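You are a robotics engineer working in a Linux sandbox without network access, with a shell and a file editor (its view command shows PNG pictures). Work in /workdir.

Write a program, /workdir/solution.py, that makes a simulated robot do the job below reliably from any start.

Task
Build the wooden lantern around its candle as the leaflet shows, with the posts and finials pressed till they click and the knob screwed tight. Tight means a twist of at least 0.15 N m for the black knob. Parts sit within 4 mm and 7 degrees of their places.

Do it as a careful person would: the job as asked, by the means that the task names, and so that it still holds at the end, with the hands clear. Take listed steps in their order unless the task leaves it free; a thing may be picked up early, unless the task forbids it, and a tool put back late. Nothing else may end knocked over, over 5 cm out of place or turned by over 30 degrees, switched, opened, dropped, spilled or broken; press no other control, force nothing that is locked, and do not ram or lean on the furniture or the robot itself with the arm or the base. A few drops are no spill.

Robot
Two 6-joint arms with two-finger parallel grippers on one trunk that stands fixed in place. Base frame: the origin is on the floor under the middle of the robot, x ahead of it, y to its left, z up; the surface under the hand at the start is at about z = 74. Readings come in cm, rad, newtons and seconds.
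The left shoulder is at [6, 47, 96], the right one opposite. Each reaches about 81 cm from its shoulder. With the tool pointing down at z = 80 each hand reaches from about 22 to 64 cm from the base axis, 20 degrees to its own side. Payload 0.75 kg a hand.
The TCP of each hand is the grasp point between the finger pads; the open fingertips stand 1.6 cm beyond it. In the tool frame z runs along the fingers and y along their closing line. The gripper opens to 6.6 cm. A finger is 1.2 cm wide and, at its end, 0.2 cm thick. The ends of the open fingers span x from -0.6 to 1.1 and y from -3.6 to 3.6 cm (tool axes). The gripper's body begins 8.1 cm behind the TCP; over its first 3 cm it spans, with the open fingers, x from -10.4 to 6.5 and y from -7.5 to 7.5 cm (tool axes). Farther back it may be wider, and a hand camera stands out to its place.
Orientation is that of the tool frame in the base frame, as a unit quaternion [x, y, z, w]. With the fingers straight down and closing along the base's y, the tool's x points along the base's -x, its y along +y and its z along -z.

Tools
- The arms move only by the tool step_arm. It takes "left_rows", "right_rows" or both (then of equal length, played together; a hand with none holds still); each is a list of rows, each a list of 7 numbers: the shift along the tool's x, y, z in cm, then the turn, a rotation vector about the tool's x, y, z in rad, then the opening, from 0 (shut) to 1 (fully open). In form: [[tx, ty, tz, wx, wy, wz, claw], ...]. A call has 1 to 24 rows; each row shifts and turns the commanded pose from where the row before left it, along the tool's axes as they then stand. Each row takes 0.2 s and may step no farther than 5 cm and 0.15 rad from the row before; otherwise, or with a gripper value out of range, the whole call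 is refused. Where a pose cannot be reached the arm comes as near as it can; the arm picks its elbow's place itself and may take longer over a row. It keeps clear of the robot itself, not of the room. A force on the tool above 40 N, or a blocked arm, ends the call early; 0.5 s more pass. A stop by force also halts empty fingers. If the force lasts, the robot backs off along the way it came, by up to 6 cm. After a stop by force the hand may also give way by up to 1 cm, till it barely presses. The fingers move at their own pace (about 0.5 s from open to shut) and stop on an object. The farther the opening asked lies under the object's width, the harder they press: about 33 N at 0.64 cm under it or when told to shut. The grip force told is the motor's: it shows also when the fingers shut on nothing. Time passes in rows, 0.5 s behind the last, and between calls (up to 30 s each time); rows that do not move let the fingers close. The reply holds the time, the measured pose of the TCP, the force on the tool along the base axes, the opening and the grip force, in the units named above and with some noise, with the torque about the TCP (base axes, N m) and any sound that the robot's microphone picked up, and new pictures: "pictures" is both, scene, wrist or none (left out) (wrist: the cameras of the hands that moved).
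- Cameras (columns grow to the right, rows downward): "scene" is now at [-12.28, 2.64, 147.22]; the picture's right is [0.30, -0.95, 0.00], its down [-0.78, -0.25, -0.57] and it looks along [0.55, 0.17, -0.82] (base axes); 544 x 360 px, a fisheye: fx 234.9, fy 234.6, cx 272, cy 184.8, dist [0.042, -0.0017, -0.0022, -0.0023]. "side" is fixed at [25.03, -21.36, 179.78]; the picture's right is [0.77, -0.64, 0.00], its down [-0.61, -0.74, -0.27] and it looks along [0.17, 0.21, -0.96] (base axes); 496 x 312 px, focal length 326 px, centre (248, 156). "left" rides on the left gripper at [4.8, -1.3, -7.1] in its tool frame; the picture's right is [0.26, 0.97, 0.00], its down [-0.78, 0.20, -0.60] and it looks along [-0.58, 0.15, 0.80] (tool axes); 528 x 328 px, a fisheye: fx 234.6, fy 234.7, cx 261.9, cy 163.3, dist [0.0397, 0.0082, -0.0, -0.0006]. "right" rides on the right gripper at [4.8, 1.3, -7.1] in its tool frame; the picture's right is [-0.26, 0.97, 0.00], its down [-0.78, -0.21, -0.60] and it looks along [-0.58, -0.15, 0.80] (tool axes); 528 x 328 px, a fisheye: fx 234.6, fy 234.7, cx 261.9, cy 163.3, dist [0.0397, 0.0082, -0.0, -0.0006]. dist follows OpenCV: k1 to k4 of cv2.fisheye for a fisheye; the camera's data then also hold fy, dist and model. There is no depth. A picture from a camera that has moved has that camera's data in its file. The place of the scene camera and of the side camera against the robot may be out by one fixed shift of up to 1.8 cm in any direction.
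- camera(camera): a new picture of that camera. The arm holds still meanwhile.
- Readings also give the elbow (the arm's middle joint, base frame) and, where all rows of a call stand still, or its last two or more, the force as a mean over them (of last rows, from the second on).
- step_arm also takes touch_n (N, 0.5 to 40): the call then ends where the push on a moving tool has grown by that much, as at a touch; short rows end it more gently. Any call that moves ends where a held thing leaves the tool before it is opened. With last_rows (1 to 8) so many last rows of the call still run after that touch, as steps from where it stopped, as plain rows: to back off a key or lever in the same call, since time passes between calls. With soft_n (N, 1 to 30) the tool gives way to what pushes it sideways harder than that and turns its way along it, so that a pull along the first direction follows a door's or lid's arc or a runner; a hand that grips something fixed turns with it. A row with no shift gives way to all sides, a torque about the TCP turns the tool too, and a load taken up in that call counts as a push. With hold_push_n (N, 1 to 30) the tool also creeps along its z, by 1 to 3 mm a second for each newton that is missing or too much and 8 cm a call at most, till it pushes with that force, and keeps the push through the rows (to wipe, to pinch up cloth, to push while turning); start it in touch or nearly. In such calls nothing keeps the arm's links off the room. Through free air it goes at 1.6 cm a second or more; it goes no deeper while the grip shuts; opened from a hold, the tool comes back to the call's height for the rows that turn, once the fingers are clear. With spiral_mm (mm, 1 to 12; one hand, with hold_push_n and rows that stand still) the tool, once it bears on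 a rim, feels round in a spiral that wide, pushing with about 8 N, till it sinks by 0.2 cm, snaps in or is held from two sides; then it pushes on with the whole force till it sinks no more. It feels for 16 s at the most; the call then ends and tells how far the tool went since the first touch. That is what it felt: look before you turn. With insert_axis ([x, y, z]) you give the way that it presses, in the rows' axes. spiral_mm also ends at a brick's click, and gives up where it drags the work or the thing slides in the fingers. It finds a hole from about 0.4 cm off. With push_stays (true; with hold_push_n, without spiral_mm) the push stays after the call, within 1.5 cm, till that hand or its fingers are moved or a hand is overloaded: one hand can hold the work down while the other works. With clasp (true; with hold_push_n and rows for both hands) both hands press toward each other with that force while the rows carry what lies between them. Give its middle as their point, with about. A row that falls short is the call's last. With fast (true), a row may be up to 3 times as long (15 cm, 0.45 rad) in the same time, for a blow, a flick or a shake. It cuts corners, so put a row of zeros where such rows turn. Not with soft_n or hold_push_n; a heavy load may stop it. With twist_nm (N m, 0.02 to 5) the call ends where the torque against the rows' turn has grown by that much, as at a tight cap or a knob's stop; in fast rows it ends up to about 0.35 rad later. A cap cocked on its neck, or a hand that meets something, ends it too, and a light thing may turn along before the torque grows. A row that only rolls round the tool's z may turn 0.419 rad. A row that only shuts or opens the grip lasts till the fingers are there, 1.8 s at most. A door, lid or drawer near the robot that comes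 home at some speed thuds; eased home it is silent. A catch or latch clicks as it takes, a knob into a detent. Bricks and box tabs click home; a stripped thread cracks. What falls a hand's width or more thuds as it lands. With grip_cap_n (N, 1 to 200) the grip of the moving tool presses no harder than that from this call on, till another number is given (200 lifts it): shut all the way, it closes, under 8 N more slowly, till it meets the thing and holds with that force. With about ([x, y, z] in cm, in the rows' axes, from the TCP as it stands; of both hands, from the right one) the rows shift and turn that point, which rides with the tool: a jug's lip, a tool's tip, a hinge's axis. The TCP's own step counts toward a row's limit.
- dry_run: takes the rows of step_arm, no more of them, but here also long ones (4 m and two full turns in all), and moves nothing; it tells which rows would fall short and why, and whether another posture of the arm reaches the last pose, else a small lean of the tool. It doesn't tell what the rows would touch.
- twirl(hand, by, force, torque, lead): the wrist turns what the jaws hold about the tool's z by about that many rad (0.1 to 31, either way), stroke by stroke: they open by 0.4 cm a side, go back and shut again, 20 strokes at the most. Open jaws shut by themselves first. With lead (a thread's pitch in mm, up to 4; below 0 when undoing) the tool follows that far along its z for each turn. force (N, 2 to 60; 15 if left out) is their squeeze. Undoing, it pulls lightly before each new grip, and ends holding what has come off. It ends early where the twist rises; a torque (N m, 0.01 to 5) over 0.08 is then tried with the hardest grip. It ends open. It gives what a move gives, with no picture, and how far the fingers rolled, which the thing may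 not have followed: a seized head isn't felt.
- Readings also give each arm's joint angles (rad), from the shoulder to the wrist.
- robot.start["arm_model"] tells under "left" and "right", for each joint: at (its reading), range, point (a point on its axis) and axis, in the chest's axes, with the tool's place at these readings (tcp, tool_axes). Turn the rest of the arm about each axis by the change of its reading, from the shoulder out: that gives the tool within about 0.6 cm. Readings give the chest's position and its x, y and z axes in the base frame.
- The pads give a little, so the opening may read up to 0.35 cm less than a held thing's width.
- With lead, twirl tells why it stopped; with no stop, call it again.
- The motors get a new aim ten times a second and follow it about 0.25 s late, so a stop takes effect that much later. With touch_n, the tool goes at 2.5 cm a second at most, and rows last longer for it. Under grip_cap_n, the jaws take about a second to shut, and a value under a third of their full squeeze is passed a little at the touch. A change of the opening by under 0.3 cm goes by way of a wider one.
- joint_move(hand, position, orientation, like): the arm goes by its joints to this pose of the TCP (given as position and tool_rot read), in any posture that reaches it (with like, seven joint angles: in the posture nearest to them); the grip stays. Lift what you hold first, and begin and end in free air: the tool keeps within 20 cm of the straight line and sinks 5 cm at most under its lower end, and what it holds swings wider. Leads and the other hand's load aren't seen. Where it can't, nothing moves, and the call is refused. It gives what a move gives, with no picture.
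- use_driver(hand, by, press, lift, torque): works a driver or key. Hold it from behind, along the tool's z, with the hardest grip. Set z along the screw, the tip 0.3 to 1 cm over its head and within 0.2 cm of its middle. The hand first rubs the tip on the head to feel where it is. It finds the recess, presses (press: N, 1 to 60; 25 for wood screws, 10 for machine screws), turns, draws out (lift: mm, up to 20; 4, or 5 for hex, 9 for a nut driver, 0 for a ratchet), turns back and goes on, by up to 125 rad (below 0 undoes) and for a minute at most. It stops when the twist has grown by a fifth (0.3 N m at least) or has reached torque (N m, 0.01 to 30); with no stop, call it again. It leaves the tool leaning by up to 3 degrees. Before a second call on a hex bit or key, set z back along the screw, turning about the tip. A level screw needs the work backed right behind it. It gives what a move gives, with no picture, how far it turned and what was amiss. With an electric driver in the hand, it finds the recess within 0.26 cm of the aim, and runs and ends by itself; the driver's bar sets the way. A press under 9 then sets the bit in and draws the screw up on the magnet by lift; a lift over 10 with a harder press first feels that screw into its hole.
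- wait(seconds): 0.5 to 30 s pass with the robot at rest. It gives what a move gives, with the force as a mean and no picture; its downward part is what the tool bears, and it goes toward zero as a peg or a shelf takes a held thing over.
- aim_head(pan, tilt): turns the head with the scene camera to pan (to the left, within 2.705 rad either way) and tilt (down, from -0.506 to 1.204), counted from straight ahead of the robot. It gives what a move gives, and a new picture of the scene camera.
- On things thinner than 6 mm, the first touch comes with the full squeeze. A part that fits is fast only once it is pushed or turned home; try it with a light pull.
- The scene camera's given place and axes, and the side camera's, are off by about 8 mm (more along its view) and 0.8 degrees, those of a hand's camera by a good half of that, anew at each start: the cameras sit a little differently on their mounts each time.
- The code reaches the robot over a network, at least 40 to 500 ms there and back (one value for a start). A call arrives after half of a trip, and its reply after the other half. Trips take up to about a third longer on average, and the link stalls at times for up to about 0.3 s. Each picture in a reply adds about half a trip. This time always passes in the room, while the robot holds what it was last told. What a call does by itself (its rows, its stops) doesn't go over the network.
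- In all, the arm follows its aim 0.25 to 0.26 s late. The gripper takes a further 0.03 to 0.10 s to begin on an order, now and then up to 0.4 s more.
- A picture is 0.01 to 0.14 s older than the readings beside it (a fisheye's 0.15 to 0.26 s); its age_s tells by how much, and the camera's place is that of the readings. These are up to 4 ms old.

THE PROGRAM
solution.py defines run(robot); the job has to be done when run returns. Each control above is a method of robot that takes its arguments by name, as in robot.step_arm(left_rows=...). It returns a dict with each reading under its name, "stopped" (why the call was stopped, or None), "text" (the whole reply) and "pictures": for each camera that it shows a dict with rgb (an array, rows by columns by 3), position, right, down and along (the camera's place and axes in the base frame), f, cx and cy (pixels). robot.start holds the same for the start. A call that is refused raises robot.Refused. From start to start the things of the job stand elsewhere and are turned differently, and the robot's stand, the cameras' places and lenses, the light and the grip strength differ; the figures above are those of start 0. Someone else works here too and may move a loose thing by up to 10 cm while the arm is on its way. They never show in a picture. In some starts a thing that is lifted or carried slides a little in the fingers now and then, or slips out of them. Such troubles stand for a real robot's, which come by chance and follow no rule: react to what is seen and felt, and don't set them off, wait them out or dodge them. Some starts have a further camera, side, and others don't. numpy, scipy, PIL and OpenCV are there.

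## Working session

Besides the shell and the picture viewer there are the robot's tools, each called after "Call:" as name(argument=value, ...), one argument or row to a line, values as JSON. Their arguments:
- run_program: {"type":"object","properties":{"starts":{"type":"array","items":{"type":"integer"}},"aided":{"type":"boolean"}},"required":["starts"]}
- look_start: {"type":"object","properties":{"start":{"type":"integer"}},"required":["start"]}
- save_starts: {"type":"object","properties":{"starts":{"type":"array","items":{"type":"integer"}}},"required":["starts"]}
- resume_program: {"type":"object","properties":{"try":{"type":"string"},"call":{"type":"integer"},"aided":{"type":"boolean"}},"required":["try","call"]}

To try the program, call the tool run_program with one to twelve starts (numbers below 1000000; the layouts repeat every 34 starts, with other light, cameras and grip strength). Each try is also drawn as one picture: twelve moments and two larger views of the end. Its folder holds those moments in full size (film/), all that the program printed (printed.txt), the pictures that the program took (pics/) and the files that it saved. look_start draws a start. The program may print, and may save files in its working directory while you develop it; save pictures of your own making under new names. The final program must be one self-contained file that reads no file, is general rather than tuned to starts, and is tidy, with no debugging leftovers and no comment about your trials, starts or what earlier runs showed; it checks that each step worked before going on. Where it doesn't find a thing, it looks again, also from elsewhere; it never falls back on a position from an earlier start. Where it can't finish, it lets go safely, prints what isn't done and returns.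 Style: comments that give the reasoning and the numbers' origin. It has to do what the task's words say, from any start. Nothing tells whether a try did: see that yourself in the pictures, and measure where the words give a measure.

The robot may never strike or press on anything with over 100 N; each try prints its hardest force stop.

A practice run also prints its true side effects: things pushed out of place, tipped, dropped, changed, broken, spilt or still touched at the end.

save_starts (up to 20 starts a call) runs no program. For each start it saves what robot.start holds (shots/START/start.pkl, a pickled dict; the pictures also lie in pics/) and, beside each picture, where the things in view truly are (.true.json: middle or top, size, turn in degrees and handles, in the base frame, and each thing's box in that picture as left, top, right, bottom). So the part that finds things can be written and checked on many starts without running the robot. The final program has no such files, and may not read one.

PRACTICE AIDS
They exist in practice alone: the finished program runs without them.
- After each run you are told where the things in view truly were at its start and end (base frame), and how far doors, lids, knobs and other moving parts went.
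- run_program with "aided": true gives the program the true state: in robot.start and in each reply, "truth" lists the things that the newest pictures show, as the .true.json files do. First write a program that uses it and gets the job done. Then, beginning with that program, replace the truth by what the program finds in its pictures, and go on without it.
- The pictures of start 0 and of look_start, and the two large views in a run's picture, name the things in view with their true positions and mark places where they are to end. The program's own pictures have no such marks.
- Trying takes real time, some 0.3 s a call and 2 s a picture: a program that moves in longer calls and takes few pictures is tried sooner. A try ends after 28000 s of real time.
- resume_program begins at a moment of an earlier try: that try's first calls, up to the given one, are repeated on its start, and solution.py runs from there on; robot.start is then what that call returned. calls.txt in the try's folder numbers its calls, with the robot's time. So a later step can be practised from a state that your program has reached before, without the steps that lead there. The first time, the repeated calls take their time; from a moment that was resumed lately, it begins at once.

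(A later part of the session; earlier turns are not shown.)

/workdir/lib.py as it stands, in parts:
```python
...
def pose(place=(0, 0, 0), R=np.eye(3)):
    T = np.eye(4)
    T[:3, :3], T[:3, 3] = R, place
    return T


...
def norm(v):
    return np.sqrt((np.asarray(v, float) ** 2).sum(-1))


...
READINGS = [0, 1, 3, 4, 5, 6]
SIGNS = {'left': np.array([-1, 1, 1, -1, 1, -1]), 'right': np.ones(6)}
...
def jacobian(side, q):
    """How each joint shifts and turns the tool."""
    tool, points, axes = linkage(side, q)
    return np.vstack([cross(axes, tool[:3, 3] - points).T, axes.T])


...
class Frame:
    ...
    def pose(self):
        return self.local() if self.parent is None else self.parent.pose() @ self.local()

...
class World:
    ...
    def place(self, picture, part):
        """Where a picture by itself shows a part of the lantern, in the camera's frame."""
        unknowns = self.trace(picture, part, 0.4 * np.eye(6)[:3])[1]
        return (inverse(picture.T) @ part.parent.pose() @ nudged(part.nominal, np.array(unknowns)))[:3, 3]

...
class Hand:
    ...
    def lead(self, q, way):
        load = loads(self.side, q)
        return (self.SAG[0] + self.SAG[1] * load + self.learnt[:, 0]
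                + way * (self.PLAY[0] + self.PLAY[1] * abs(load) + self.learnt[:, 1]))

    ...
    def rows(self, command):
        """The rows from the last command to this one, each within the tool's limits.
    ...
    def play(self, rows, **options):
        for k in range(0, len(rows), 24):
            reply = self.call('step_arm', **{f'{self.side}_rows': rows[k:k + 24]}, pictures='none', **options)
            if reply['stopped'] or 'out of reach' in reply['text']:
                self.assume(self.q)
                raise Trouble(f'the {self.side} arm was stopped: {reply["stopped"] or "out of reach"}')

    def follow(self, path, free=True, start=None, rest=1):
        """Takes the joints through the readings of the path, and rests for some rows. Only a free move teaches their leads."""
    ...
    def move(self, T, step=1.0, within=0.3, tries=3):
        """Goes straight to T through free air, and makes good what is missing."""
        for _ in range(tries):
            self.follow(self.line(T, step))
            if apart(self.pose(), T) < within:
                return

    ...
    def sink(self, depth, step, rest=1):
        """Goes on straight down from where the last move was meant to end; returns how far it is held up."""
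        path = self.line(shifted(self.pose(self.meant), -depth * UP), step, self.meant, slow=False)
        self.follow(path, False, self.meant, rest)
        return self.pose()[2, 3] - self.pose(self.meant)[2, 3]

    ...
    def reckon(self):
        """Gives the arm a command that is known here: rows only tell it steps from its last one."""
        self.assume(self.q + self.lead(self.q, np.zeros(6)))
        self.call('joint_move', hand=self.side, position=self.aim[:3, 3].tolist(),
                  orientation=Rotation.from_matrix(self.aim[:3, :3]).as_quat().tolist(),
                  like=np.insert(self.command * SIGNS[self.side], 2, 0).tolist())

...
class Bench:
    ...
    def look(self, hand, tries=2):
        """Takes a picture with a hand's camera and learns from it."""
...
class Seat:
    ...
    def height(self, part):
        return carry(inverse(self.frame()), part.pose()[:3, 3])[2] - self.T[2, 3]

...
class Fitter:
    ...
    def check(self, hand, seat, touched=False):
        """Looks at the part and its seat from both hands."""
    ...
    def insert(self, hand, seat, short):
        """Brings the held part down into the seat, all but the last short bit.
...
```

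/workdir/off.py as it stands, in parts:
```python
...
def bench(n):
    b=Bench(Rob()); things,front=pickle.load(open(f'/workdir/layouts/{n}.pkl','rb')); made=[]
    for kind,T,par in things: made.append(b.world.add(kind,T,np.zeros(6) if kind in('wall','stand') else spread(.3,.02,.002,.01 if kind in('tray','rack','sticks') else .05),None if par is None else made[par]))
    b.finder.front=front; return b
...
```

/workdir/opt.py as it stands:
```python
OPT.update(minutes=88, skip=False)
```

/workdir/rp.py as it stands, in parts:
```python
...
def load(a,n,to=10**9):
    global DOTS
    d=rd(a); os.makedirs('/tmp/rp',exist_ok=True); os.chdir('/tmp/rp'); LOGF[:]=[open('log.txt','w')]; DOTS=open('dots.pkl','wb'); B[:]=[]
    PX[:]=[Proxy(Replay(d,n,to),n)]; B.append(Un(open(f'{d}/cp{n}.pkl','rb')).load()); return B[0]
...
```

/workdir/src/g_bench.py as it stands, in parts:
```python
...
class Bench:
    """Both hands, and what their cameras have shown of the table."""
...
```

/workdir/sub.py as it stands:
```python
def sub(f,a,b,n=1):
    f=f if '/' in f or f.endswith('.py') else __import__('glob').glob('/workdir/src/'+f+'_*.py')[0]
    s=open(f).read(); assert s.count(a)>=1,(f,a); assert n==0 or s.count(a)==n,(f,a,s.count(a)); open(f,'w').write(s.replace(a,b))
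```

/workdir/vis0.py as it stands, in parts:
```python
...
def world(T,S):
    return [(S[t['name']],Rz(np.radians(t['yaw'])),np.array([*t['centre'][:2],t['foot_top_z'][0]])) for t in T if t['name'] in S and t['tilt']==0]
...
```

```bash
cd /workdir; export OMP_NUM_THREADS=1; cat src/h_plan.py | sed -n 1,130p; cat build.py
```

```text
# ---------------------------------------------------------------- grips and seats

ORDER = ['dish', 'candle'] + ['post'] * 4 + ['panel'] * 4 + ['roof', *BLOCK_WIDTHS, 'bead', 'knob'] + ['finial'] * 4
ROOF_HEIGHT = BASE_TOP - TENON + POST_TOP

# For each kind: the height at which it is gripped, how far the fingertips reach beyond that, its
# width there, and how many turns about its axis leave it the same (24 stands for round).
# The base is lifted by its centre peg and the roof by its square one.
GRIPS = {'base': (2.45, 0.35, 0.66, 1), 'dish': (0.9, 0.65, 5.8, 24), 'candle': (5.9, 0.9, 4.4, 24),
         'post': (7.9, 1.2, 2.0, 4), 'panel': (12.1, 0.7, 0.5, 2), 'roof': (3.6, 1.1, 1.15, 4),
         'bead': (0.9, 0.6, 2.4, 24), 'knob': (1.45, 1.0, 2.9, 24), 'finial': (0.92, 0.55, 1.66, 24),
         **{name: (0.7, 0.5, wide, 4) for name, wide in BLOCK_WIDTHS.items()}}


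def back_off(kind):
    """How far the fingers come and go along themselves, to be well clear of a part."""
    return max(SHAPES[kind].height - GRIPS[kind][0] + GRIPS[kind][1] + 0.7, 3.3)


def headroom(kind):
    """How high a part is carried over a rim. Only a post is long enough to slide far down in the fingers and still be held."""
    return 2.4 if kind == 'post' else 1.2


def opening(kind, cramped=False):
    """The gap with which the fingers go round a part and let go of it."""
    return min(GRIPS[kind][2] + (0.55 if cramped else 1.4), Hand.OPEN)


@functools.cache
def bulk_round(kind, cramped=False):
    """The hand round a part, with all that its fingertips sweep over as they shut."""
    gap = opening(kind, cramped)
    swept = np.vstack([bulk(less) for less in np.linspace(GRIPS[kind][2], gap, 3)[:2]])
    return np.vstack([bulk(gap), swept[swept[:, 2] > 1]])


def turns(count):
    return np.array([pose(R=about_z(2 * np.pi * k / count)) for k in range(count)])


@functools.cache
def footprint(kind):
    """Points all over the ground that a part covers, high enough to meet a tray's rim but not its floor."""
    ground = np.unique(skin(SHAPES[kind], 1.4)[:, :2].round(1), axis=0)
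    return np.c_[ground, np.full(len(ground), TRAY_FLOOR + 0.1), np.zeros(len(ground))]


class Grip:
    """One way to hold a kind of part: hold is the fingers' pose in its frame."""

    def __init__(self, kind, tilt, heading=0.0, higher=0.0, shallower=0.0):
        height, beyond = GRIPS[kind][0] + higher, GRIPS[kind][1] - shallower
        R = tool_axes(heading, tilt)
        # Tilting must not bring the lower corner of a fingertip, which is 0.96 wide, any lower.
        place = (height + max(beyond * (np.cos(tilt) - 1) + 0.48 * abs(np.sin(tilt)), 0)) * UP
        # Fingers tilted this far would meet a post: they let a panel slide down the last of its way.
        # Holding it nearer to its side then gains reach, which is all that such a tilt is for.
        self.short = 3.0 if kind == 'panel' and abs(tilt) > 0.75 else 0.0
        place[0] = -2.0 * np.sign(tilt) * bool(self.short)
        middle = TIP * [kind != 'knob', 0, 1] - beyond * UP   # the knob is turned about the tool's own axis
        self.tilt, self.hold = tilt, pose(place - R @ middle, R)
        # Tilted back, the camera is right over the part and sees nothing of a tall one's lower end.
        self.cost = 1.5 * tilt ** 2 + max(-tilt, 0) * height / 8 + self.short / 2 + 8 * (higher + shallower)


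@functools.cache
def grips_for(kind):
    """The grips in which the hand clears the part and the table under it."""
    rests, headings = [pose(TABLE * UP)], np.arange(24) * np.pi / 12 if kind == 'base' else [0.0]   # the base's peg is round
    # Tilted back, the camera would come down on a post's top.
    grips = [Grip(kind, tilt, heading) for tilt in np.arange(-1 if kind == 'post' else -13, 14) / 10 for heading in headings]
    if kind == 'bead':   # in a tray's corner it can only be pinched above the rim
        grips += [Grip(kind, tilt, higher=0.8) for tilt in np.arange(-3, 4) / 5]
    if kind == 'finial':   # on its side it is held from across its axis
        rests += list(on_side(kind, TABLE * UP, 0) @ turns(2))
        grips += [Grip(kind, sign * tilt, shallower=less) for sign in (-1, 1) for tilt in (1.45, 1.7, 2.0, 2.3) for less in (0, 0.25)]
    return [grip for grip in grips
            if any(Room([(SHAPES[kind], T)]).gap(T @ grip.hold, bulk(opening(kind)), upward=4) > 0.2 for T in rests)]


class Seat:
    """Where a part belongs: a pose on an owner (None: on the table), and the heights at which it can catch on the way in."""

    def __init__(self, kind, owner, T, gates=(0.0,), clicks=False):
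        self.kind, self.owner, self.T, self.gates, self.clicks = kind, owner, T, gates, clicks
        self.screwed = kind == 'knob' and owner is not None
        self.slack = np.clip(gates[-1] / 2, 0.4, 0.6)   # a part that seems lower than this is past all that could hold it up

    def frame(self):
        return pose() if self.owner is None else self.owner.pose()

    def pose(self):
        return self.frame() @ self.T

    def over(self, part, height):
        """The pose at this height over the seat that is nearest to the part's."""
        yaw = yaw_of(inverse(self.pose()) @ part.pose())
        count = GRIPS[self.kind][3]
        spin = about_z(yaw - (count <= 4) * wrap(yaw, 2 * np.pi / count))
        return self.frame() @ shifted(self.T @ pose(R=spin), height * UP)

    def height(self, part):
        return carry(inverse(self.frame()), part.pose()[:3, 3])[2] - self.T[2, 3]

    def miss(self, part):
        """How the part's lower end is off sideways and in its turn."""
        return step_to(part.pose(), self.over(part, 0)) * [1, 1, 0, 0, 0, 1]

    def aside(self, part, aim=0):
        """How far the part's lower end is off its aim; a wide one's ends also count its turn."""
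        return norm((self.miss(part) - aim) * [1, 1, 0, 0, 0, {'panel': 4.3, 'roof': 7.0}.get(self.kind, 0.8)])

    def has(self, part):
        """Whether the part is in the seat, or on its way in. A knob that only rests on its screw may have caught."""
        top = self.gates[0] + (0.15 if self.screwed else -0.2)
        return self.owner is not None and self.aside(part) < 0.3 and -0.5 < self.height(part) < top


def seats_for(kind, base, roof=None):
    """The leaflet's places for one kind of part. The roof may be yet to come."""
    roof = roof or Seat('roof', base, pose(ROOF_HEIGHT * UP))
    if kind == 'post':
        return [Seat(kind, base, pose((x, y, BASE_TOP - TENON)), [TENON], clicks=True) for x, y in CORNERS]
    if kind == 'panel':
        return [Seat(kind, base, pose(R=about_z(yaw)) @ pose((0, 5.0, BASE_TOP)), [POST_TOP - TENON]) for yaw in QUARTERS]
    if kind == 'finial':
        return [Seat(kind, roof, pose((x, y, ROOF_TOP)), [0.7], clicks=True) for x, y in ROOF_PINS]
import glob,sys
def source(upto='z'):
    return ''.join(open(f).read() for f in sorted(glob.glob(__import__('os').environ.get('SRC','/workdir/src')+'/*.py')) if f.split('/')[-1][0]<=upto)
if __name__=='__main__':
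    s=source()
    open('/workdir/lib.py','w').write(s)
    for f in sys.argv[1:]: s+='\n\n'+open(f).read().replace("exec(open('/workdir/opt.py').read())",open('/workdir/opt.py').read())
    open('/workdir/solution.py','w').write(s)
```

```bash
cd /workdir; export OMP_NUM_THREADS=1; cat > u103.py <<'E'
from rp import *
np.set_printoptions(precision=4,suppress=True,linewidth=200)
for a,n in (('163:030',586),('163:030',630),('114:030',764),('117:030',800)):
    b=load(a,n)
    for s,h in b.bench.hands.items(): print(a,n,s,h.learnt.T.round(4).tolist())
E
timeout 100 python u103.py; cat exp/t_drag.py | head -30; timeout 100 python see.py 114:030 783 791 793 796 797 799 807 808
```

```text
163:030 586 left [[-0.0007, -0.0025, 0.004, -0.0035, -0.001, 0.0027], [0.0005, -0.0021, 0.0005, 0.0034, 0.0002, 0.0017]]
163:030 586 right [[0.0001, -0.0038, 0.0009, -0.0006, -0.0044, -0.0056], [0.0008, -0.0007, 0.0042, 0.003, 0.0019, -0.0012]]
163:030 630 left [[-0.0007, -0.0025, 0.004, -0.0035, -0.001, 0.0027], [0.0005, -0.0021, 0.0005, 0.0034, 0.0002, 0.0017]]
163:030 630 right [[0.0001, 0.0003, -0.0059, -0.0037, 0.0048, -0.0013], [0.0006, -0.001, 0.0037, 0.0031, 0.0018, -0.0014]]
114:030 764 left [[0.0022, -0.0026, 0.0004, -0.0014, 0.0016, -0.001], [0.0012, -0.0002, 0.0029, 0.0025, 0.0028, 0.0016]]
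114:030 764 right [[0.0047, -0.0003, -0.0012, 0.001, 0.0003, 0.0002], [0.0035, 0.0001, 0.003, 0.0015, 0.0008, 0.0011]]
117:030 800 left [[0.0003, -0.0014, 0.0013, 0.0018, 0.0021, -0.0014], [-0.0009, -0.0014, 0.001, 0.0014, 0.0002, 0.002]]
117:030 800 right [[0.0028, -0.0025, -0.0004, 0.0026, 0.0004, 0.0023], [-0.0011, -0.0008, 0.0029, 0.0013, 0.0008, -0.0007]]
def tr(r,name):
    return [(t['centre'],t['yaw'],t['tilt']) for t in r.get('truth',[]) if t['name']==name]
def run(robot):
    b=Bot(robot); h='left'
    try:
        c=np.array(tr(robot.start,'lantern base')[0][0]); print(c)
        az=np.arctan2(*(c-SH[h])[1::-1]); R=aim(az,.4)
        p=c+[10,0,0]; p[2]=100
        b.move(h,p,R,grip=0.,joint=True); p[2]=81; r=b.move(h,p,R,hold=2)
        def show(tag,r):
            print(tag,r['time'],np.array(r[h+'_position']),'F',r.get(h+'_mean force'),'cmd',b.cmd[h][0],np.round((b.qc[h]-b.q(h))*1e3),tr(r,'lantern base'))
        for z in (76.2,):
            p[2]=z; show('z',b.move(h,p,R,hold=2,step=1))
        for k in range(3):
            p[0]-=4; show('drag',b.move(h,p,R,hold=2,step=.7,pictures='scene'))
        p[0]+=2;p[2]=90; show('up',b.move(h,p,R,hold=2,pictures='scene'))
    finally: save()
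```

View /workdir/v/a.png

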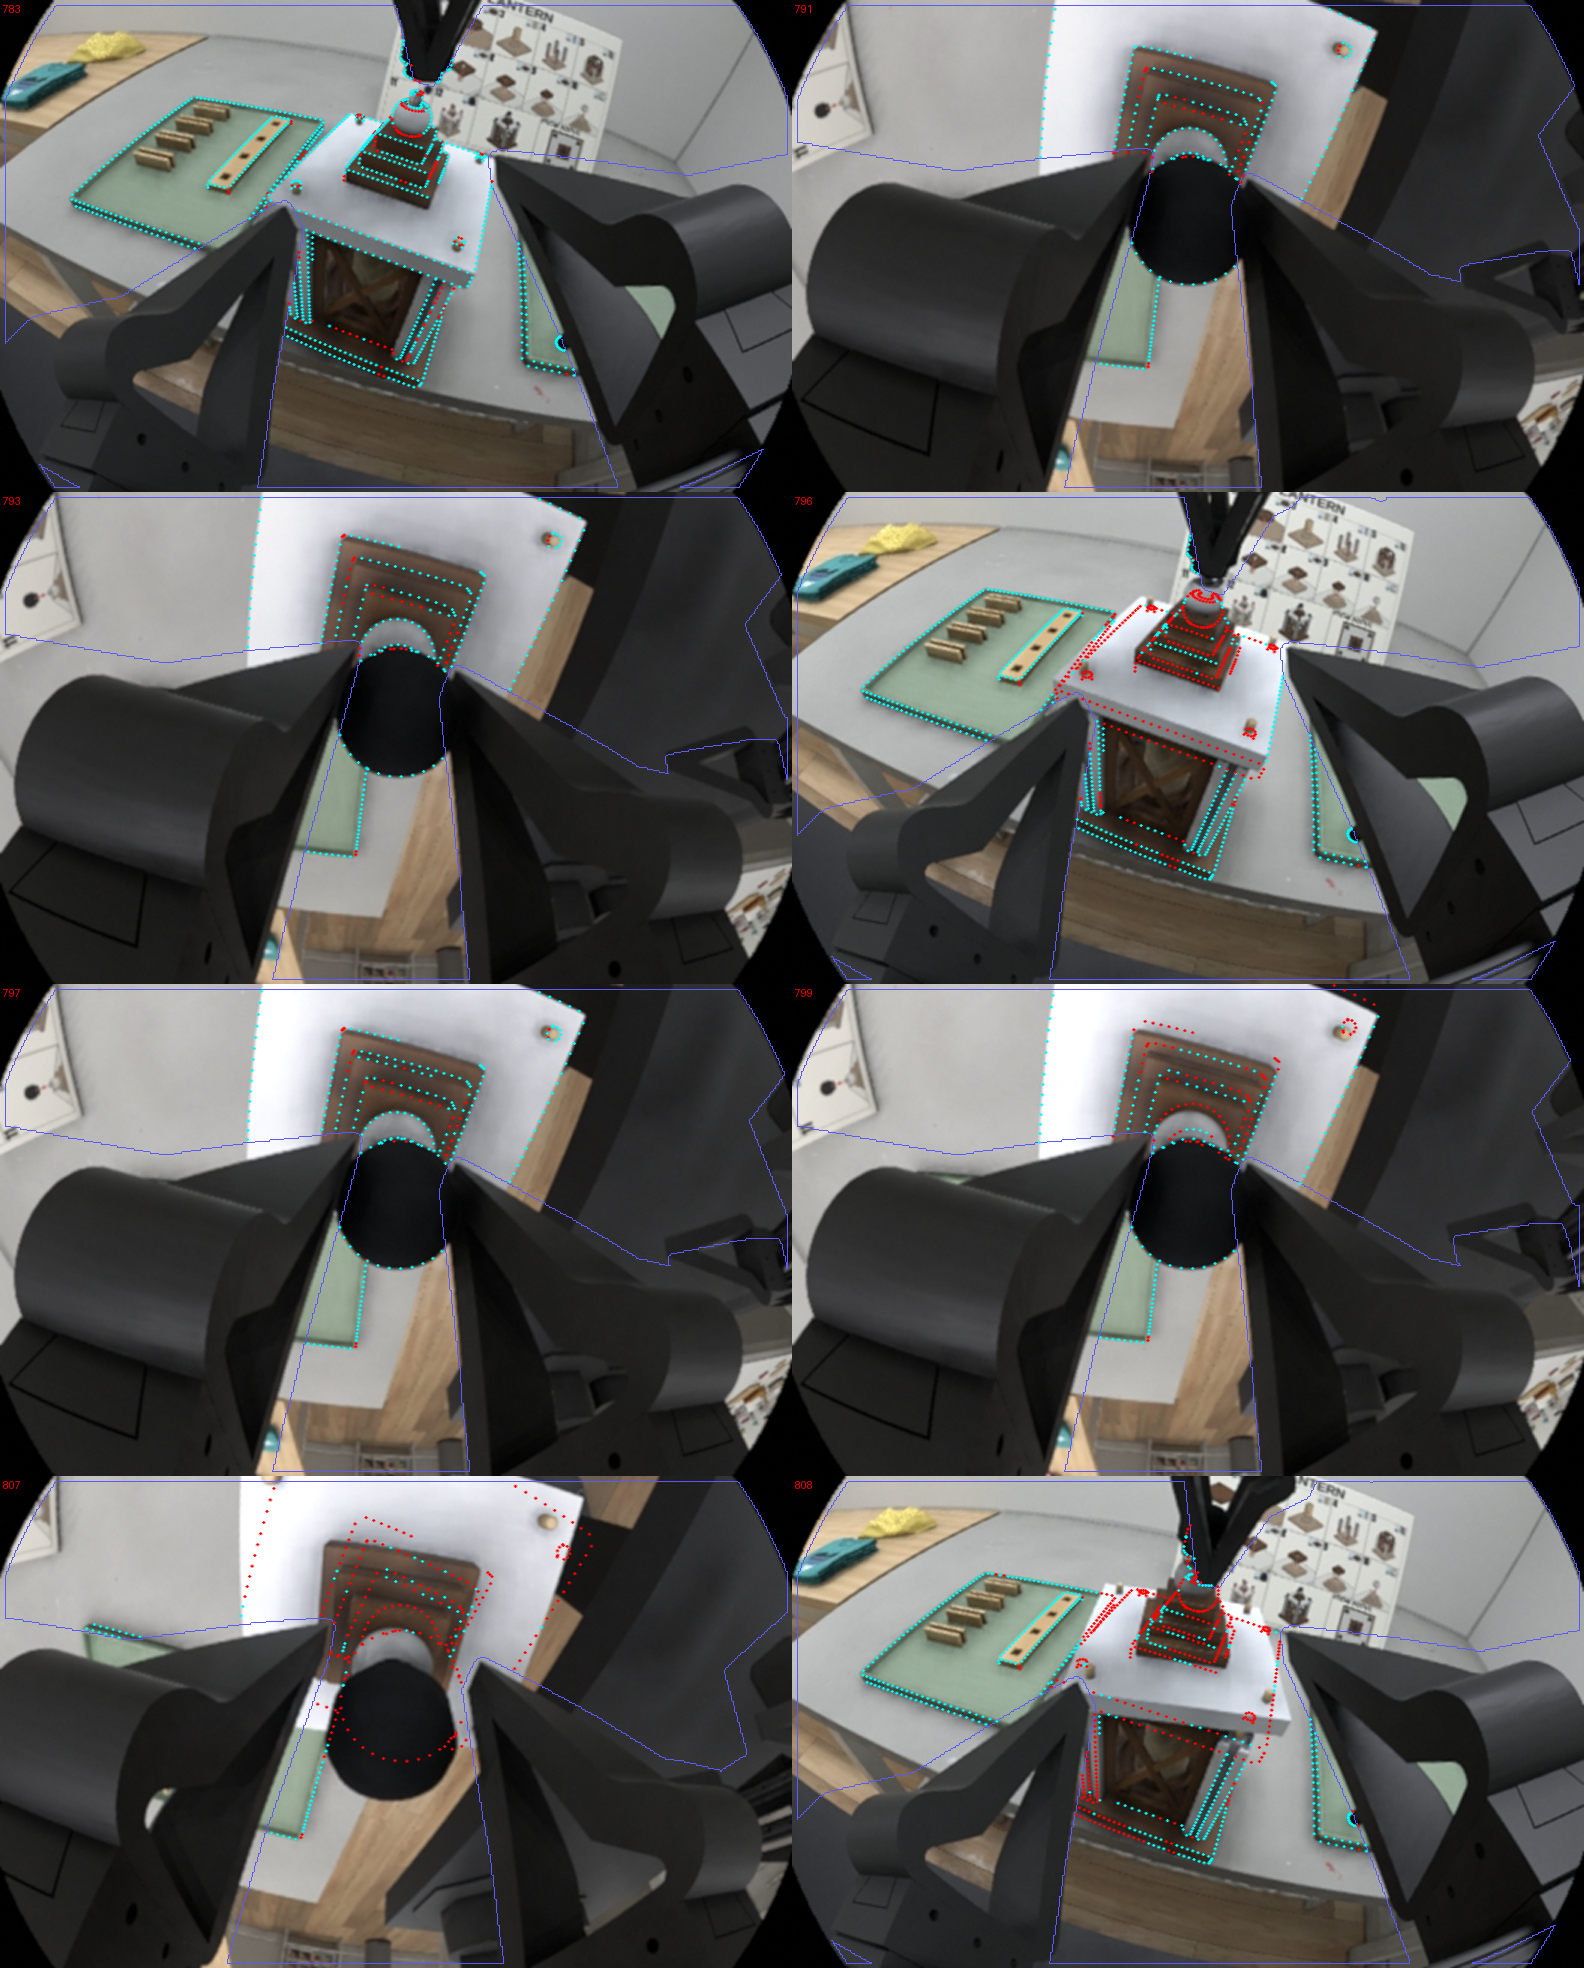

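```bash
cd /workdir; export OMP_NUM_THREADS=1; cat > exp/t_hover.py <<'E'
def run(robot):
    b = Bench(robot); h, l = b.hands['right'], b.hands['left']
    np.set_printoptions(precision=2, suppress=True)
    for x in (h, l): x.reckon()
    T = l.pose(); T[:3, 3] = [40, 42, 104]; l.move(T, step=3, tries=1)
    h.learnt = np.array([[0.0001, -0.0038, 0.0009, -0.0006, -0.0044, -0.0056], [0.0008, -0.0007, 0.0042, 0.003, 0.0019, -0.0012]]).T
    q = np.array([1.025, 0.552, 0.0, 1.203, 0.148, 0.784, -0.243])[READINGS] * SIGNS['right']
    h.follow(np.linspace(h.q, q, 16)[1:], False)
    down = -np.linalg.inv(jacobian('right', q))[:, 2]; way = np.where(down < 0, -1.0, 1.0)
    print('down', down * 1000, 'lead', h.lead(q, way) * 1000, h.lead(q, -way) * 1000, 'J', jacobian('right', q)[2])
    for n, lift, extra in ((2, .5, .005), (2, .5, .005), (6, .5, .005), (12, .5, .005), (2, .2, .003), (6, .2, .003)):
        above = q - lift * down - extra * way; h.way = way
        back, forth = (above + h.lead(q, s * way) for s in (-1, 1))
        z = h.pose()[2, 3]; q0 = h.q
        h.play([r for c in [*np.linspace(h.command, back, n + 1)[1:], back] for r in h.rows(c)])
        print(n, lift, 'meant rise %.2f' % (h.pose(above)[2, 3] - z), 'rise %.2f' % (h.pose()[2, 3] - z), 'over', (h.q - above) * 1000)
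        cs = [(back + forth) / 2, *np.linspace(forth, forth + q - above, 5)]
        h.play([r for c in cs + cs[-1:] for r in h.rows(c)]); print('   end', (h.pose() - h.pose(q))[:3, 3])
E
python build.py exp/t_hover.py; grep -n "def __init__" -A16 src/g_bench.py | sed -n 1,80p | grep -n "reckon"
```

```text
(no output)
```

Call:
run_program(
  starts=[163,114],
  aided=true,
)

```text
start 163: the program ran to its end; ended at 32 s after 16 calls; force stops 0; side effects: none; picture: runs/031_start163/film.png
truly, at the start (base frame, cm): lantern base middle [46.9, 7.8, 75.3], turned -176.0 degrees; candle dish middle [50.5, -28.9, 75.2], turned 38.0 degrees; battery candle middle [44.9, -43.9, 78.4], turned -94.0 degrees; cross panel middle [44.2, 40.0, 80.9], turned -80.0 degrees; cross panel middle [49.3, 40.9, 80.9], turned -80.0 degrees; cross panel middle [54.5, 41.9, 80.9], turned -80.0 degrees; cross panel middle [59.6, 42.8, 80.9], turned -80.0 degrees; roof plate middle [54.2, -15.3, 79.6], turned 6.0 degrees; large roof block middle [33.1, -3.6, 74.6], turned 63.0 degrees; medium roof block middle [43.0, -17.7, 75.1], turned 68.0 degrees; small roof block middle [30.2, -26.9, 74.6], turned 170.0 degrees; white bead middle [63.9, 36.6, 75.4], turned 102.0 degrees; corner post middle [46.5, 27.2, 82.0], turned -80.0 degrees; corner post middle [51.6, 28.1, 82.0], turned -80.0 degrees; corner post middle [56.8, 29.1, 82.0], turned -80.0 degrees; corner post middle [61.9, 30.0, 82.0], turned -80.0 degrees
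truly, at the end (base frame, cm): lantern base middle [46.9, 7.8, 75.3], turned -176.0 degrees; candle dish middle [50.5, -28.9, 75.2], turned 38.0 degrees; battery candle middle [44.9, -43.9, 78.4], turned -94.0 degrees; cross panel middle [44.2, 40.0, 80.9], turned -80.0 degrees; cross panel middle [49.3, 40.9, 80.9], turned -80.0 degrees; cross panel middle [54.5, 41.9, 80.9], turned -80.0 degrees; cross panel middle [59.6, 42.8, 80.9], turned -80.0 degrees; roof plate middle [54.2, -15.3, 79.6], turned 6.0 degrees; large roof block middle [33.1, -3.6, 74.6], turned 63.0 degrees; medium roof block middle [43.0, -17.7, 75.1], turned 68.0 degrees; small roof block middle [30.2, -26.9, 74.6], turned 170.0 degrees; white bead middle [63.9, 36.6, 75.4], turned 102.0 degrees; corner post middle [46.5, 27.2, 82.0], turned -80.0 degrees; corner post middle [51.6, 28.1, 82.0], turned -80.0 degrees; corner post middle [56.8, 29.1, 82.0], turned -80.0 degrees; corner post middle [61.9, 30.0, 82.0], turned -80.0 degrees
down [ -0.     7.08  21.83   4.28 -28.59  -6.04] lead [-2.8  -8.37  1.25  3.6  -9.3  -4.6 ] [  3.   -39.23 -19.98  -4.8   -1.5   -4.6 ] J [  0.   -61.64 -40.84   2.04 -11.17  -0.  ]
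2 0.5 meant rise 1.08 rise 1.30 over [ 1.06 -0.94 -4.44 -5.88  1.43 -5.05]
   end [ 0.02 -0.01  0.  ]
2 0.5 meant rise 0.94 rise 1.06 over [ 1.87 -1.79  1.86 -5.86 -7.92 -3.22]
   end [-0.02 -0.04  0.04]
6 0.5 meant rise 0.91 rise 1.12 over [ 2.03 -2.99 -0.79 -6.69 -0.89 -8.04]
   end [-0.08  0.04 -0.04]
12 0.5 meant rise 0.98 rise 1.20 over [ 0.36 -3.26 -0.2  -7.17 -2.2  -2.11]
   end [ 0.05 -0.01  0.04]
2 0.2 meant rise 0.43 rise 0.74 over [-0.16  0.08 -8.43 -6.13  1.21 -4.07]
   end [-0.    0.02  0.03]
6 0.2 meant rise 0.44 rise 0.76 over [ -1.63  -2.8   -4.04  -2.54   1.04 -10.42]
   end [-0.01 -0.04 -0.08]

start 114: the program ran to its end; ended at 36 s after 16 calls; force stops 0; side effects: none; picture: runs/031_start114/film.png
truly, at the start (base frame, cm): lantern base middle [52.0, 10.4, 75.3], turned -169.0 degrees; candle dish middle [57.2, -7.5, 74.7], turned 97.0 degrees; battery candle middle [49.2, -31.3, 78.9], turned 0.0 degrees; cross panel middle [46.7, 43.1, 80.9], turned -90.0 degrees; cross panel middle [51.9, 43.1, 80.9], turned -90.0 degrees; cross panel middle [57.1, 43.2, 80.9], turned -90.0 degrees; cross panel middle [62.3, 43.2, 80.9], turned -90.0 degrees; roof plate middle [61.3, -23.5, 79.5], turned 180.0 degrees; large roof block middle [34.1, 1.8, 74.6], turned 166.0 degrees; medium roof block middle [35.8, -6.2, 74.6], turned -80.0 degrees; small roof block middle [30.0, -25.9, 74.6], turned -29.0 degrees; white bead middle [40.3, 11.5, 74.9], turned -135.0 degrees; corner post middle [46.8, 30.1, 82.0], turned -90.0 degrees; corner post middle [52.0, 30.1, 82.0], turned -90.0 degrees; corner post middle [57.2, 30.2, 82.0], turned -90.0 degrees; corner post middle [62.4, 30.2, 82.0], turned -90.0 degrees
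truly, at the end (base frame, cm): lantern base middle [52.0, 10.4, 75.3], turned -169.0 degrees; candle dish middle [57.2, -7.5, 74.7], turned 97.0 degrees; battery candle middle [49.2, -31.3, 78.9], turned 0.0 degrees; cross panel middle [46.7, 43.1, 80.9], turned -90.0 degrees; cross panel middle [51.9, 43.1, 80.9], turned -90.0 degrees; cross panel middle [57.1, 43.2, 80.9], turned -90.0 degrees; cross panel middle [62.3, 43.2, 80.9], turned -90.0 degrees; roof plate middle [61.3, -23.5, 79.5], turned 180.0 degrees; large roof block middle [34.1, 1.8, 74.6], turned 166.0 degrees; medium roof block middle [35.8, -6.2, 74.6], turned -80.0 degrees; small roof block middle [30.0, -25.9, 74.6], turned -29.0 degrees; white bead middle [40.3, 11.5, 74.9], turned -135.0 degrees; corner post middle [46.8, 30.1, 82.0], turned -90.0 degrees; corner post middle [52.0, 30.1, 82.0], turned -90.0 degrees; corner post middle [57.2, 30.2, 82.0], turned -90.0 degrees; corner post middle [62.4, 30.2, 82.0], turned -90.0 degrees
down [ -0.     7.08  21.83   4.28 -28.59  -6.04] lead [-2.8  -8.37  1.25  3.6  -9.3  -4.6 ] [  3.   -39.23 -19.98  -4.8   -1.5   -4.6 ] J [  0.   -61.64 -40.84   2.04 -11.17  -0.  ]
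2 0.5 meant rise 1.08 rise 1.28 over [  1.95  -2.3   -0.37  -6.68  -4.55 -11.1 ]
   end [0.02 0.01 0.04]
2 0.5 meant rise 0.91 rise 1.24 over [ -3.12  -0.62  -7.71   2.26   2.4  -11.33]
   end [-0.04  0.    0.06]
6 0.5 meant rise 0.89 rise 1.10 over [-0.2   1.55 -9.25 -2.8   6.35 -7.78]
   end [-0.01 -0.    0.07]
12 0.5 meant rise 0.88 rise 1.15 over [ 1.27  0.07 -8.39 -7.89  4.94 -1.95]
   end [-0.03  0.04  0.04]
2 0.2 meant rise 0.43 rise 0.57 over [ 2.41  0.07 -2.51 -2.6  -4.57 -3.94]
   end [-0.11  0.04  0.05]
6 0.2 meant rise 0.41 rise 0.77 over [  0.3    0.62 -11.25  -7.96   4.84  -1.8 ]
   end [-0.06  0.   -0.21]
```

```bash
cd /workdir; export OMP_NUM_THREADS=1; cat > /tmp/e.py <<'E'
import sys; sys.path.insert(0,'/workdir')
from sub import sub
sub('i','''        q, before = hand.q, self.world.place(self.bench.look(hand), seat.owner)
        hand.sink((hand.pose(hand.meant) - hand.pose())[2, 3] - 0.45, 0.25)
        after = self.world.place(self.bench.look(hand), seat.owner)
        risen = (hand.pose() - hand.pose(q))[2, 3]
        if risen < 0.2 or norm(after - before) > 0.4 * risen:
            return False
        hand.sink(0.45, 0.25)
        return True
''','''        start, before = hand.q, self.world.place(self.bench.look(hand), seat.owner)

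        def risen(q):
            return (hand.pose(q) - hand.pose(start))[2, 3]

        for pull in (0.4, 0.6, 0.8, 1.0, 1.2):   # the roof's weight holds the soft arm back by some 0.4 cm
            if risen(hand.q) < 0.28:
                hand.sink(risen(hand.meant) - pull, 0.25)
        if norm(self.world.place(self.bench.look(hand), seat.owner) - before) > 0.5 * max(risen(hand.q), 0.28):
            return False
        hand.sink(risen(hand.meant) + 0.1, 0.25)
        return True
''')
sub('i','''            self.check(hand, seat, touched or not free)
            touched = free''','''            self.check(hand, seat, touched or not free)
            if not free:   # it may have come up over an earlier rim again
                gate = max([gate] + [rim for rim in seat.gates if rim < seat.height(part) + 0.3])
            touched = free''')
E
python /tmp/e.py; grep -l "left the\|leaves\|slipped" runs/*/printed.txt runs/*/log.txt 2>/dev/null | head -50; grep -h "stopped:" runs/*/printed.txt | sed 's/[0-9.]\+/N/g' | sort | uniq -c
```

```text
runs/011_start39/printed.txt
runs/021_start51/printed.txt
runs/021_start52/printed.txt
runs/022_start68/printed.txt
runs/022_start76/printed.txt
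runs/022_start77/printed.txt
runs/022_start78/printed.txt
runs/023_start87/printed.txt
runs/026_start124/printed.txt
runs/026_start132/printed.txt
runs/028_start114/printed.txt
runs/030_start119/printed.txt
runs/011_start39/log.txt
runs/021_start51/log.txt
runs/021_start52/log.txt
runs/022_start68/log.txt
runs/022_start76/log.txt
runs/022_start77/log.txt
runs/022_start78/log.txt
runs/023_start87/log.txt
runs/025_start100/log.txt
runs/026_start124/log.txt
runs/026_start132/log.txt
runs/030_start119/log.txt
      1 FAILED ['base'] Trouble('the left arm was stopped: stopped in row N (left hand): the held thing left the tool; the commanded pose is now the measured one')
      1 FAILED ['panel'] Trouble('the left arm was stopped: stopped in row N (left hand): the force on the tool passed its limit at N N (the readings are from after the stop); the commanded pose is now the measured one')
      5 Trouble: the left arm was stopped: stopped in row N (left hand): the force on the tool passed its limit at N N (the readings are from after the stop); the commanded pose is now the measured one
      8 Trouble: the left arm was stopped: stopped in row N (left hand): the held thing left the tool; the commanded pose is now the measured one
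      5 Trouble: the right arm was stopped: stopped in row N (right hand): the force on the tool passed its limit at N N (the readings are from after the stop); the commanded pose is now the measured one
      7 Trouble: the right arm was stopped: stopped in row N (right hand): the held thing left the tool; the commanded pose is now the measured one
```

```bash
cd /workdir; for f in $(grep -l "left the tool" runs/*/log.txt); do echo "== $f"; grep -E "=====|left the tool" $f | grep -B1 "left the tool" | sed 's/Trouble.*row/row/; s/the held thing.*one.)//' | cut -c1-150; tail -1 $(dirname $f)/printed.txt | cut -c1-100; done; ls -d runs/02[1-8]_* runs/030_* | wc -l; cat runs/028_start114/printed.txt | cut -c1-150
```

```text
== runs/011_start39/log.txt
[35 92s] ===== base cpu 19
[67 162s]    ! step_arm ['stopped in row 13 (left hand): the held thing left the tool; the commanded pose is now the measured one']
<run_path>.row 13 (left hand): the held thing left the tool; the commanded pose is now the measured one
calls 68 pics 25 cpu 27 left 5
== runs/021_start51/log.txt
[41 92s] ===== large block cpu 20 min 3
[53 130s]    ! step_arm ['stopped in row 10 (right hand): the held thing left the tool; the commanded pose is now the measured one']
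[53 130s]  X  step row 10 (right hand):  < step step add transfer put travel follow play
calls 405 pics 180 cpu 159 left 0 skipped ['knob']
== runs/021_start52/log.txt
[57 144s] ===== large block cpu 22 min 4
[68 174s]    ! step_arm ['stopped in row 7 (right hand): the held thing left the tool; the commanded pose is now the measured one']
[68 174s]  X  step row 7 (right hand):  < step step add transfer lift follow play
calls 626 pics 300 cpu 225 left 3 skipped ['bead', 'knob']
== runs/022_start68/log.txt
[815 1674s] ===== knob cpu 304 min 70
[963 2031s]    ! step_arm ['stopped in row 7 (left hand): the held thing left the tool; the commanded pose is now the measured one']
[963 2031s]  X  new row 7 (left hand):  < step add transfer put screw roll follow play
calls 1028 pics 430 cpu 370 left 4 skipped []
== runs/022_start76/log.txt
[701 1366s] ===== knob cpu 270 min 53
[896 1768s]    ! step_arm ['stopped in row 24 (left hand): the held thing left the tool; the commanded pose is now the measured one']
[896 1768s]  X  new row 24 (left hand):  < step add transfer put screw roll follow play
[900 1773s] ===== knob cpu 320 min 79
[915 1812s]    ! step_arm ['stopped in row 14 (left hand): the held thing left the tool; the commanded pose is now the measured one']
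[915 1812s]  X  new row 14 (left hand):  < step add transfer put screw roll follow play
calls 991 pics 368 cpu 441 left 4 skipped ['knob']
== runs/022_start77/log.txt
[771 1447s] ===== knob cpu 290 min 58
[877 1718s]    ! step_arm ['stopped in row 15 (left hand): the held thing left the tool; the commanded pose is now the measured one']
[877 1718s]  X  new row 15 (left hand):  < step add transfer put screw roll follow play
[881 1724s] ===== knob cpu 316 min 75
[896 1754s]    ! step_arm ['stopped in row 17 (left hand): the held thing left the tool; the commanded pose is now the measured one']
[896 1754s]  X  new row 17 (left hand):  < step add transfer put screw roll follow play
calls 1037 pics 425 cpu 483 left 2 skipped ['knob']
== runs/022_start78/log.txt
[773 1420s] ===== knob cpu 335 min 61
[915 1730s]    ! step_arm ['stopped in row 12 (left hand): the held thing left the tool; the commanded pose is now the measured one']
[915 1730s]  X  new row 12 (left hand):  < step add transfer put screw roll follow play
calls 1072 pics 436 cpu 470 left 1 skipped ['knob']
== runs/023_start87/log.txt
[557 1237s] ===== roof cpu 137 min 31
[572 1281s]    ! step_arm ['stopped in row 10 (right hand): the held thing left the tool; the commanded pose is now the measured one']
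[572 1281s]  X  new row 10 (right hand):  < step add carry_out transfer put travel follow play
calls 1019 pics 344 cpu 254 left 0 skipped []
== runs/025_start100/log.txt
[310 411s] ===== finial cpu 84 min 17
[373 481s]    ! step_arm ['stopped in row 6 (right hand): the held thing left the tool; the commanded pose is now the measured one']
[373 481s] X row 6 (right hand): 
calls 376 pics 147 cpu 94 left 22 skipped []
== runs/026_start124/log.txt
[787 1645s] ===== medium block cpu 244 min 45
[816 1773s]    ! step_arm ['heard: thud', 'stopped in row 6 (left hand): the held thing left the tool; the commanded pose is now the measured one']
[816 1773s]  X  recover row 6 (left hand):  < recover put_back put travel follow play
calls 1245 pics 444 cpu 1423 left 6 skipped ['panel', 'medium block', 'small block']
== runs/026_start132/log.txt
[478 994s] ===== roof cpu 136 min 28
[492 1028s]    ! step_arm ['stopped in row 10 (right hand): the held thing left the tool; the commanded pose is now the measured one']
[492 1028s]  X  new row 10 (right hand):  < step add carry_out transfer put travel follow play
--
[955 1955s] ===== finial cpu 251 min 66
[976 2007s]    ! step_arm ['heard: snap', 'stopped in row 10 (right hand): the held thing left the tool; the commanded pose is now the measured one']
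[976 2007s]  X  new row 10 (right hand):  < step add carry_out transfer put insert enter hover play
calls 985 pics 356 cpu 262 left 0 skipped []
== runs/030_start119/log.txt
[487 864s] ===== panel cpu 51 min 19
[500 888s]    ! step_arm ['heard: thud', 'stopped in row 17 (left hand): the held thing left the tool; the commanded pose is now the measured one']
[500 888s]  X  new row 17 (left hand):  < step _add2 add carry_out transfer put travel follow play
calls 507 pics 173 cpu 52 left 7 skipped []
100
Trouble: the right arm was stopped: stopped in row 8 (right hand): the held thing left the tool; the commanded pose is now the measured one
Trouble: the right arm was stopped: stopped in row 9 (right hand): the held thing left the tool; the commanded pose is now the measured one
Trouble: the candle is not where it was
Trouble: the candle is not to be found
Trouble: the candle is not to be found
Trouble: the candle is not to be found
Trouble: the candle is not to be found
Trouble: the candle is not to be found
Not done: candle, post, post, post, post, panel, panel, panel, panel, roof, large block, medium block, small block, bead, knob, finial, finial, finial
```

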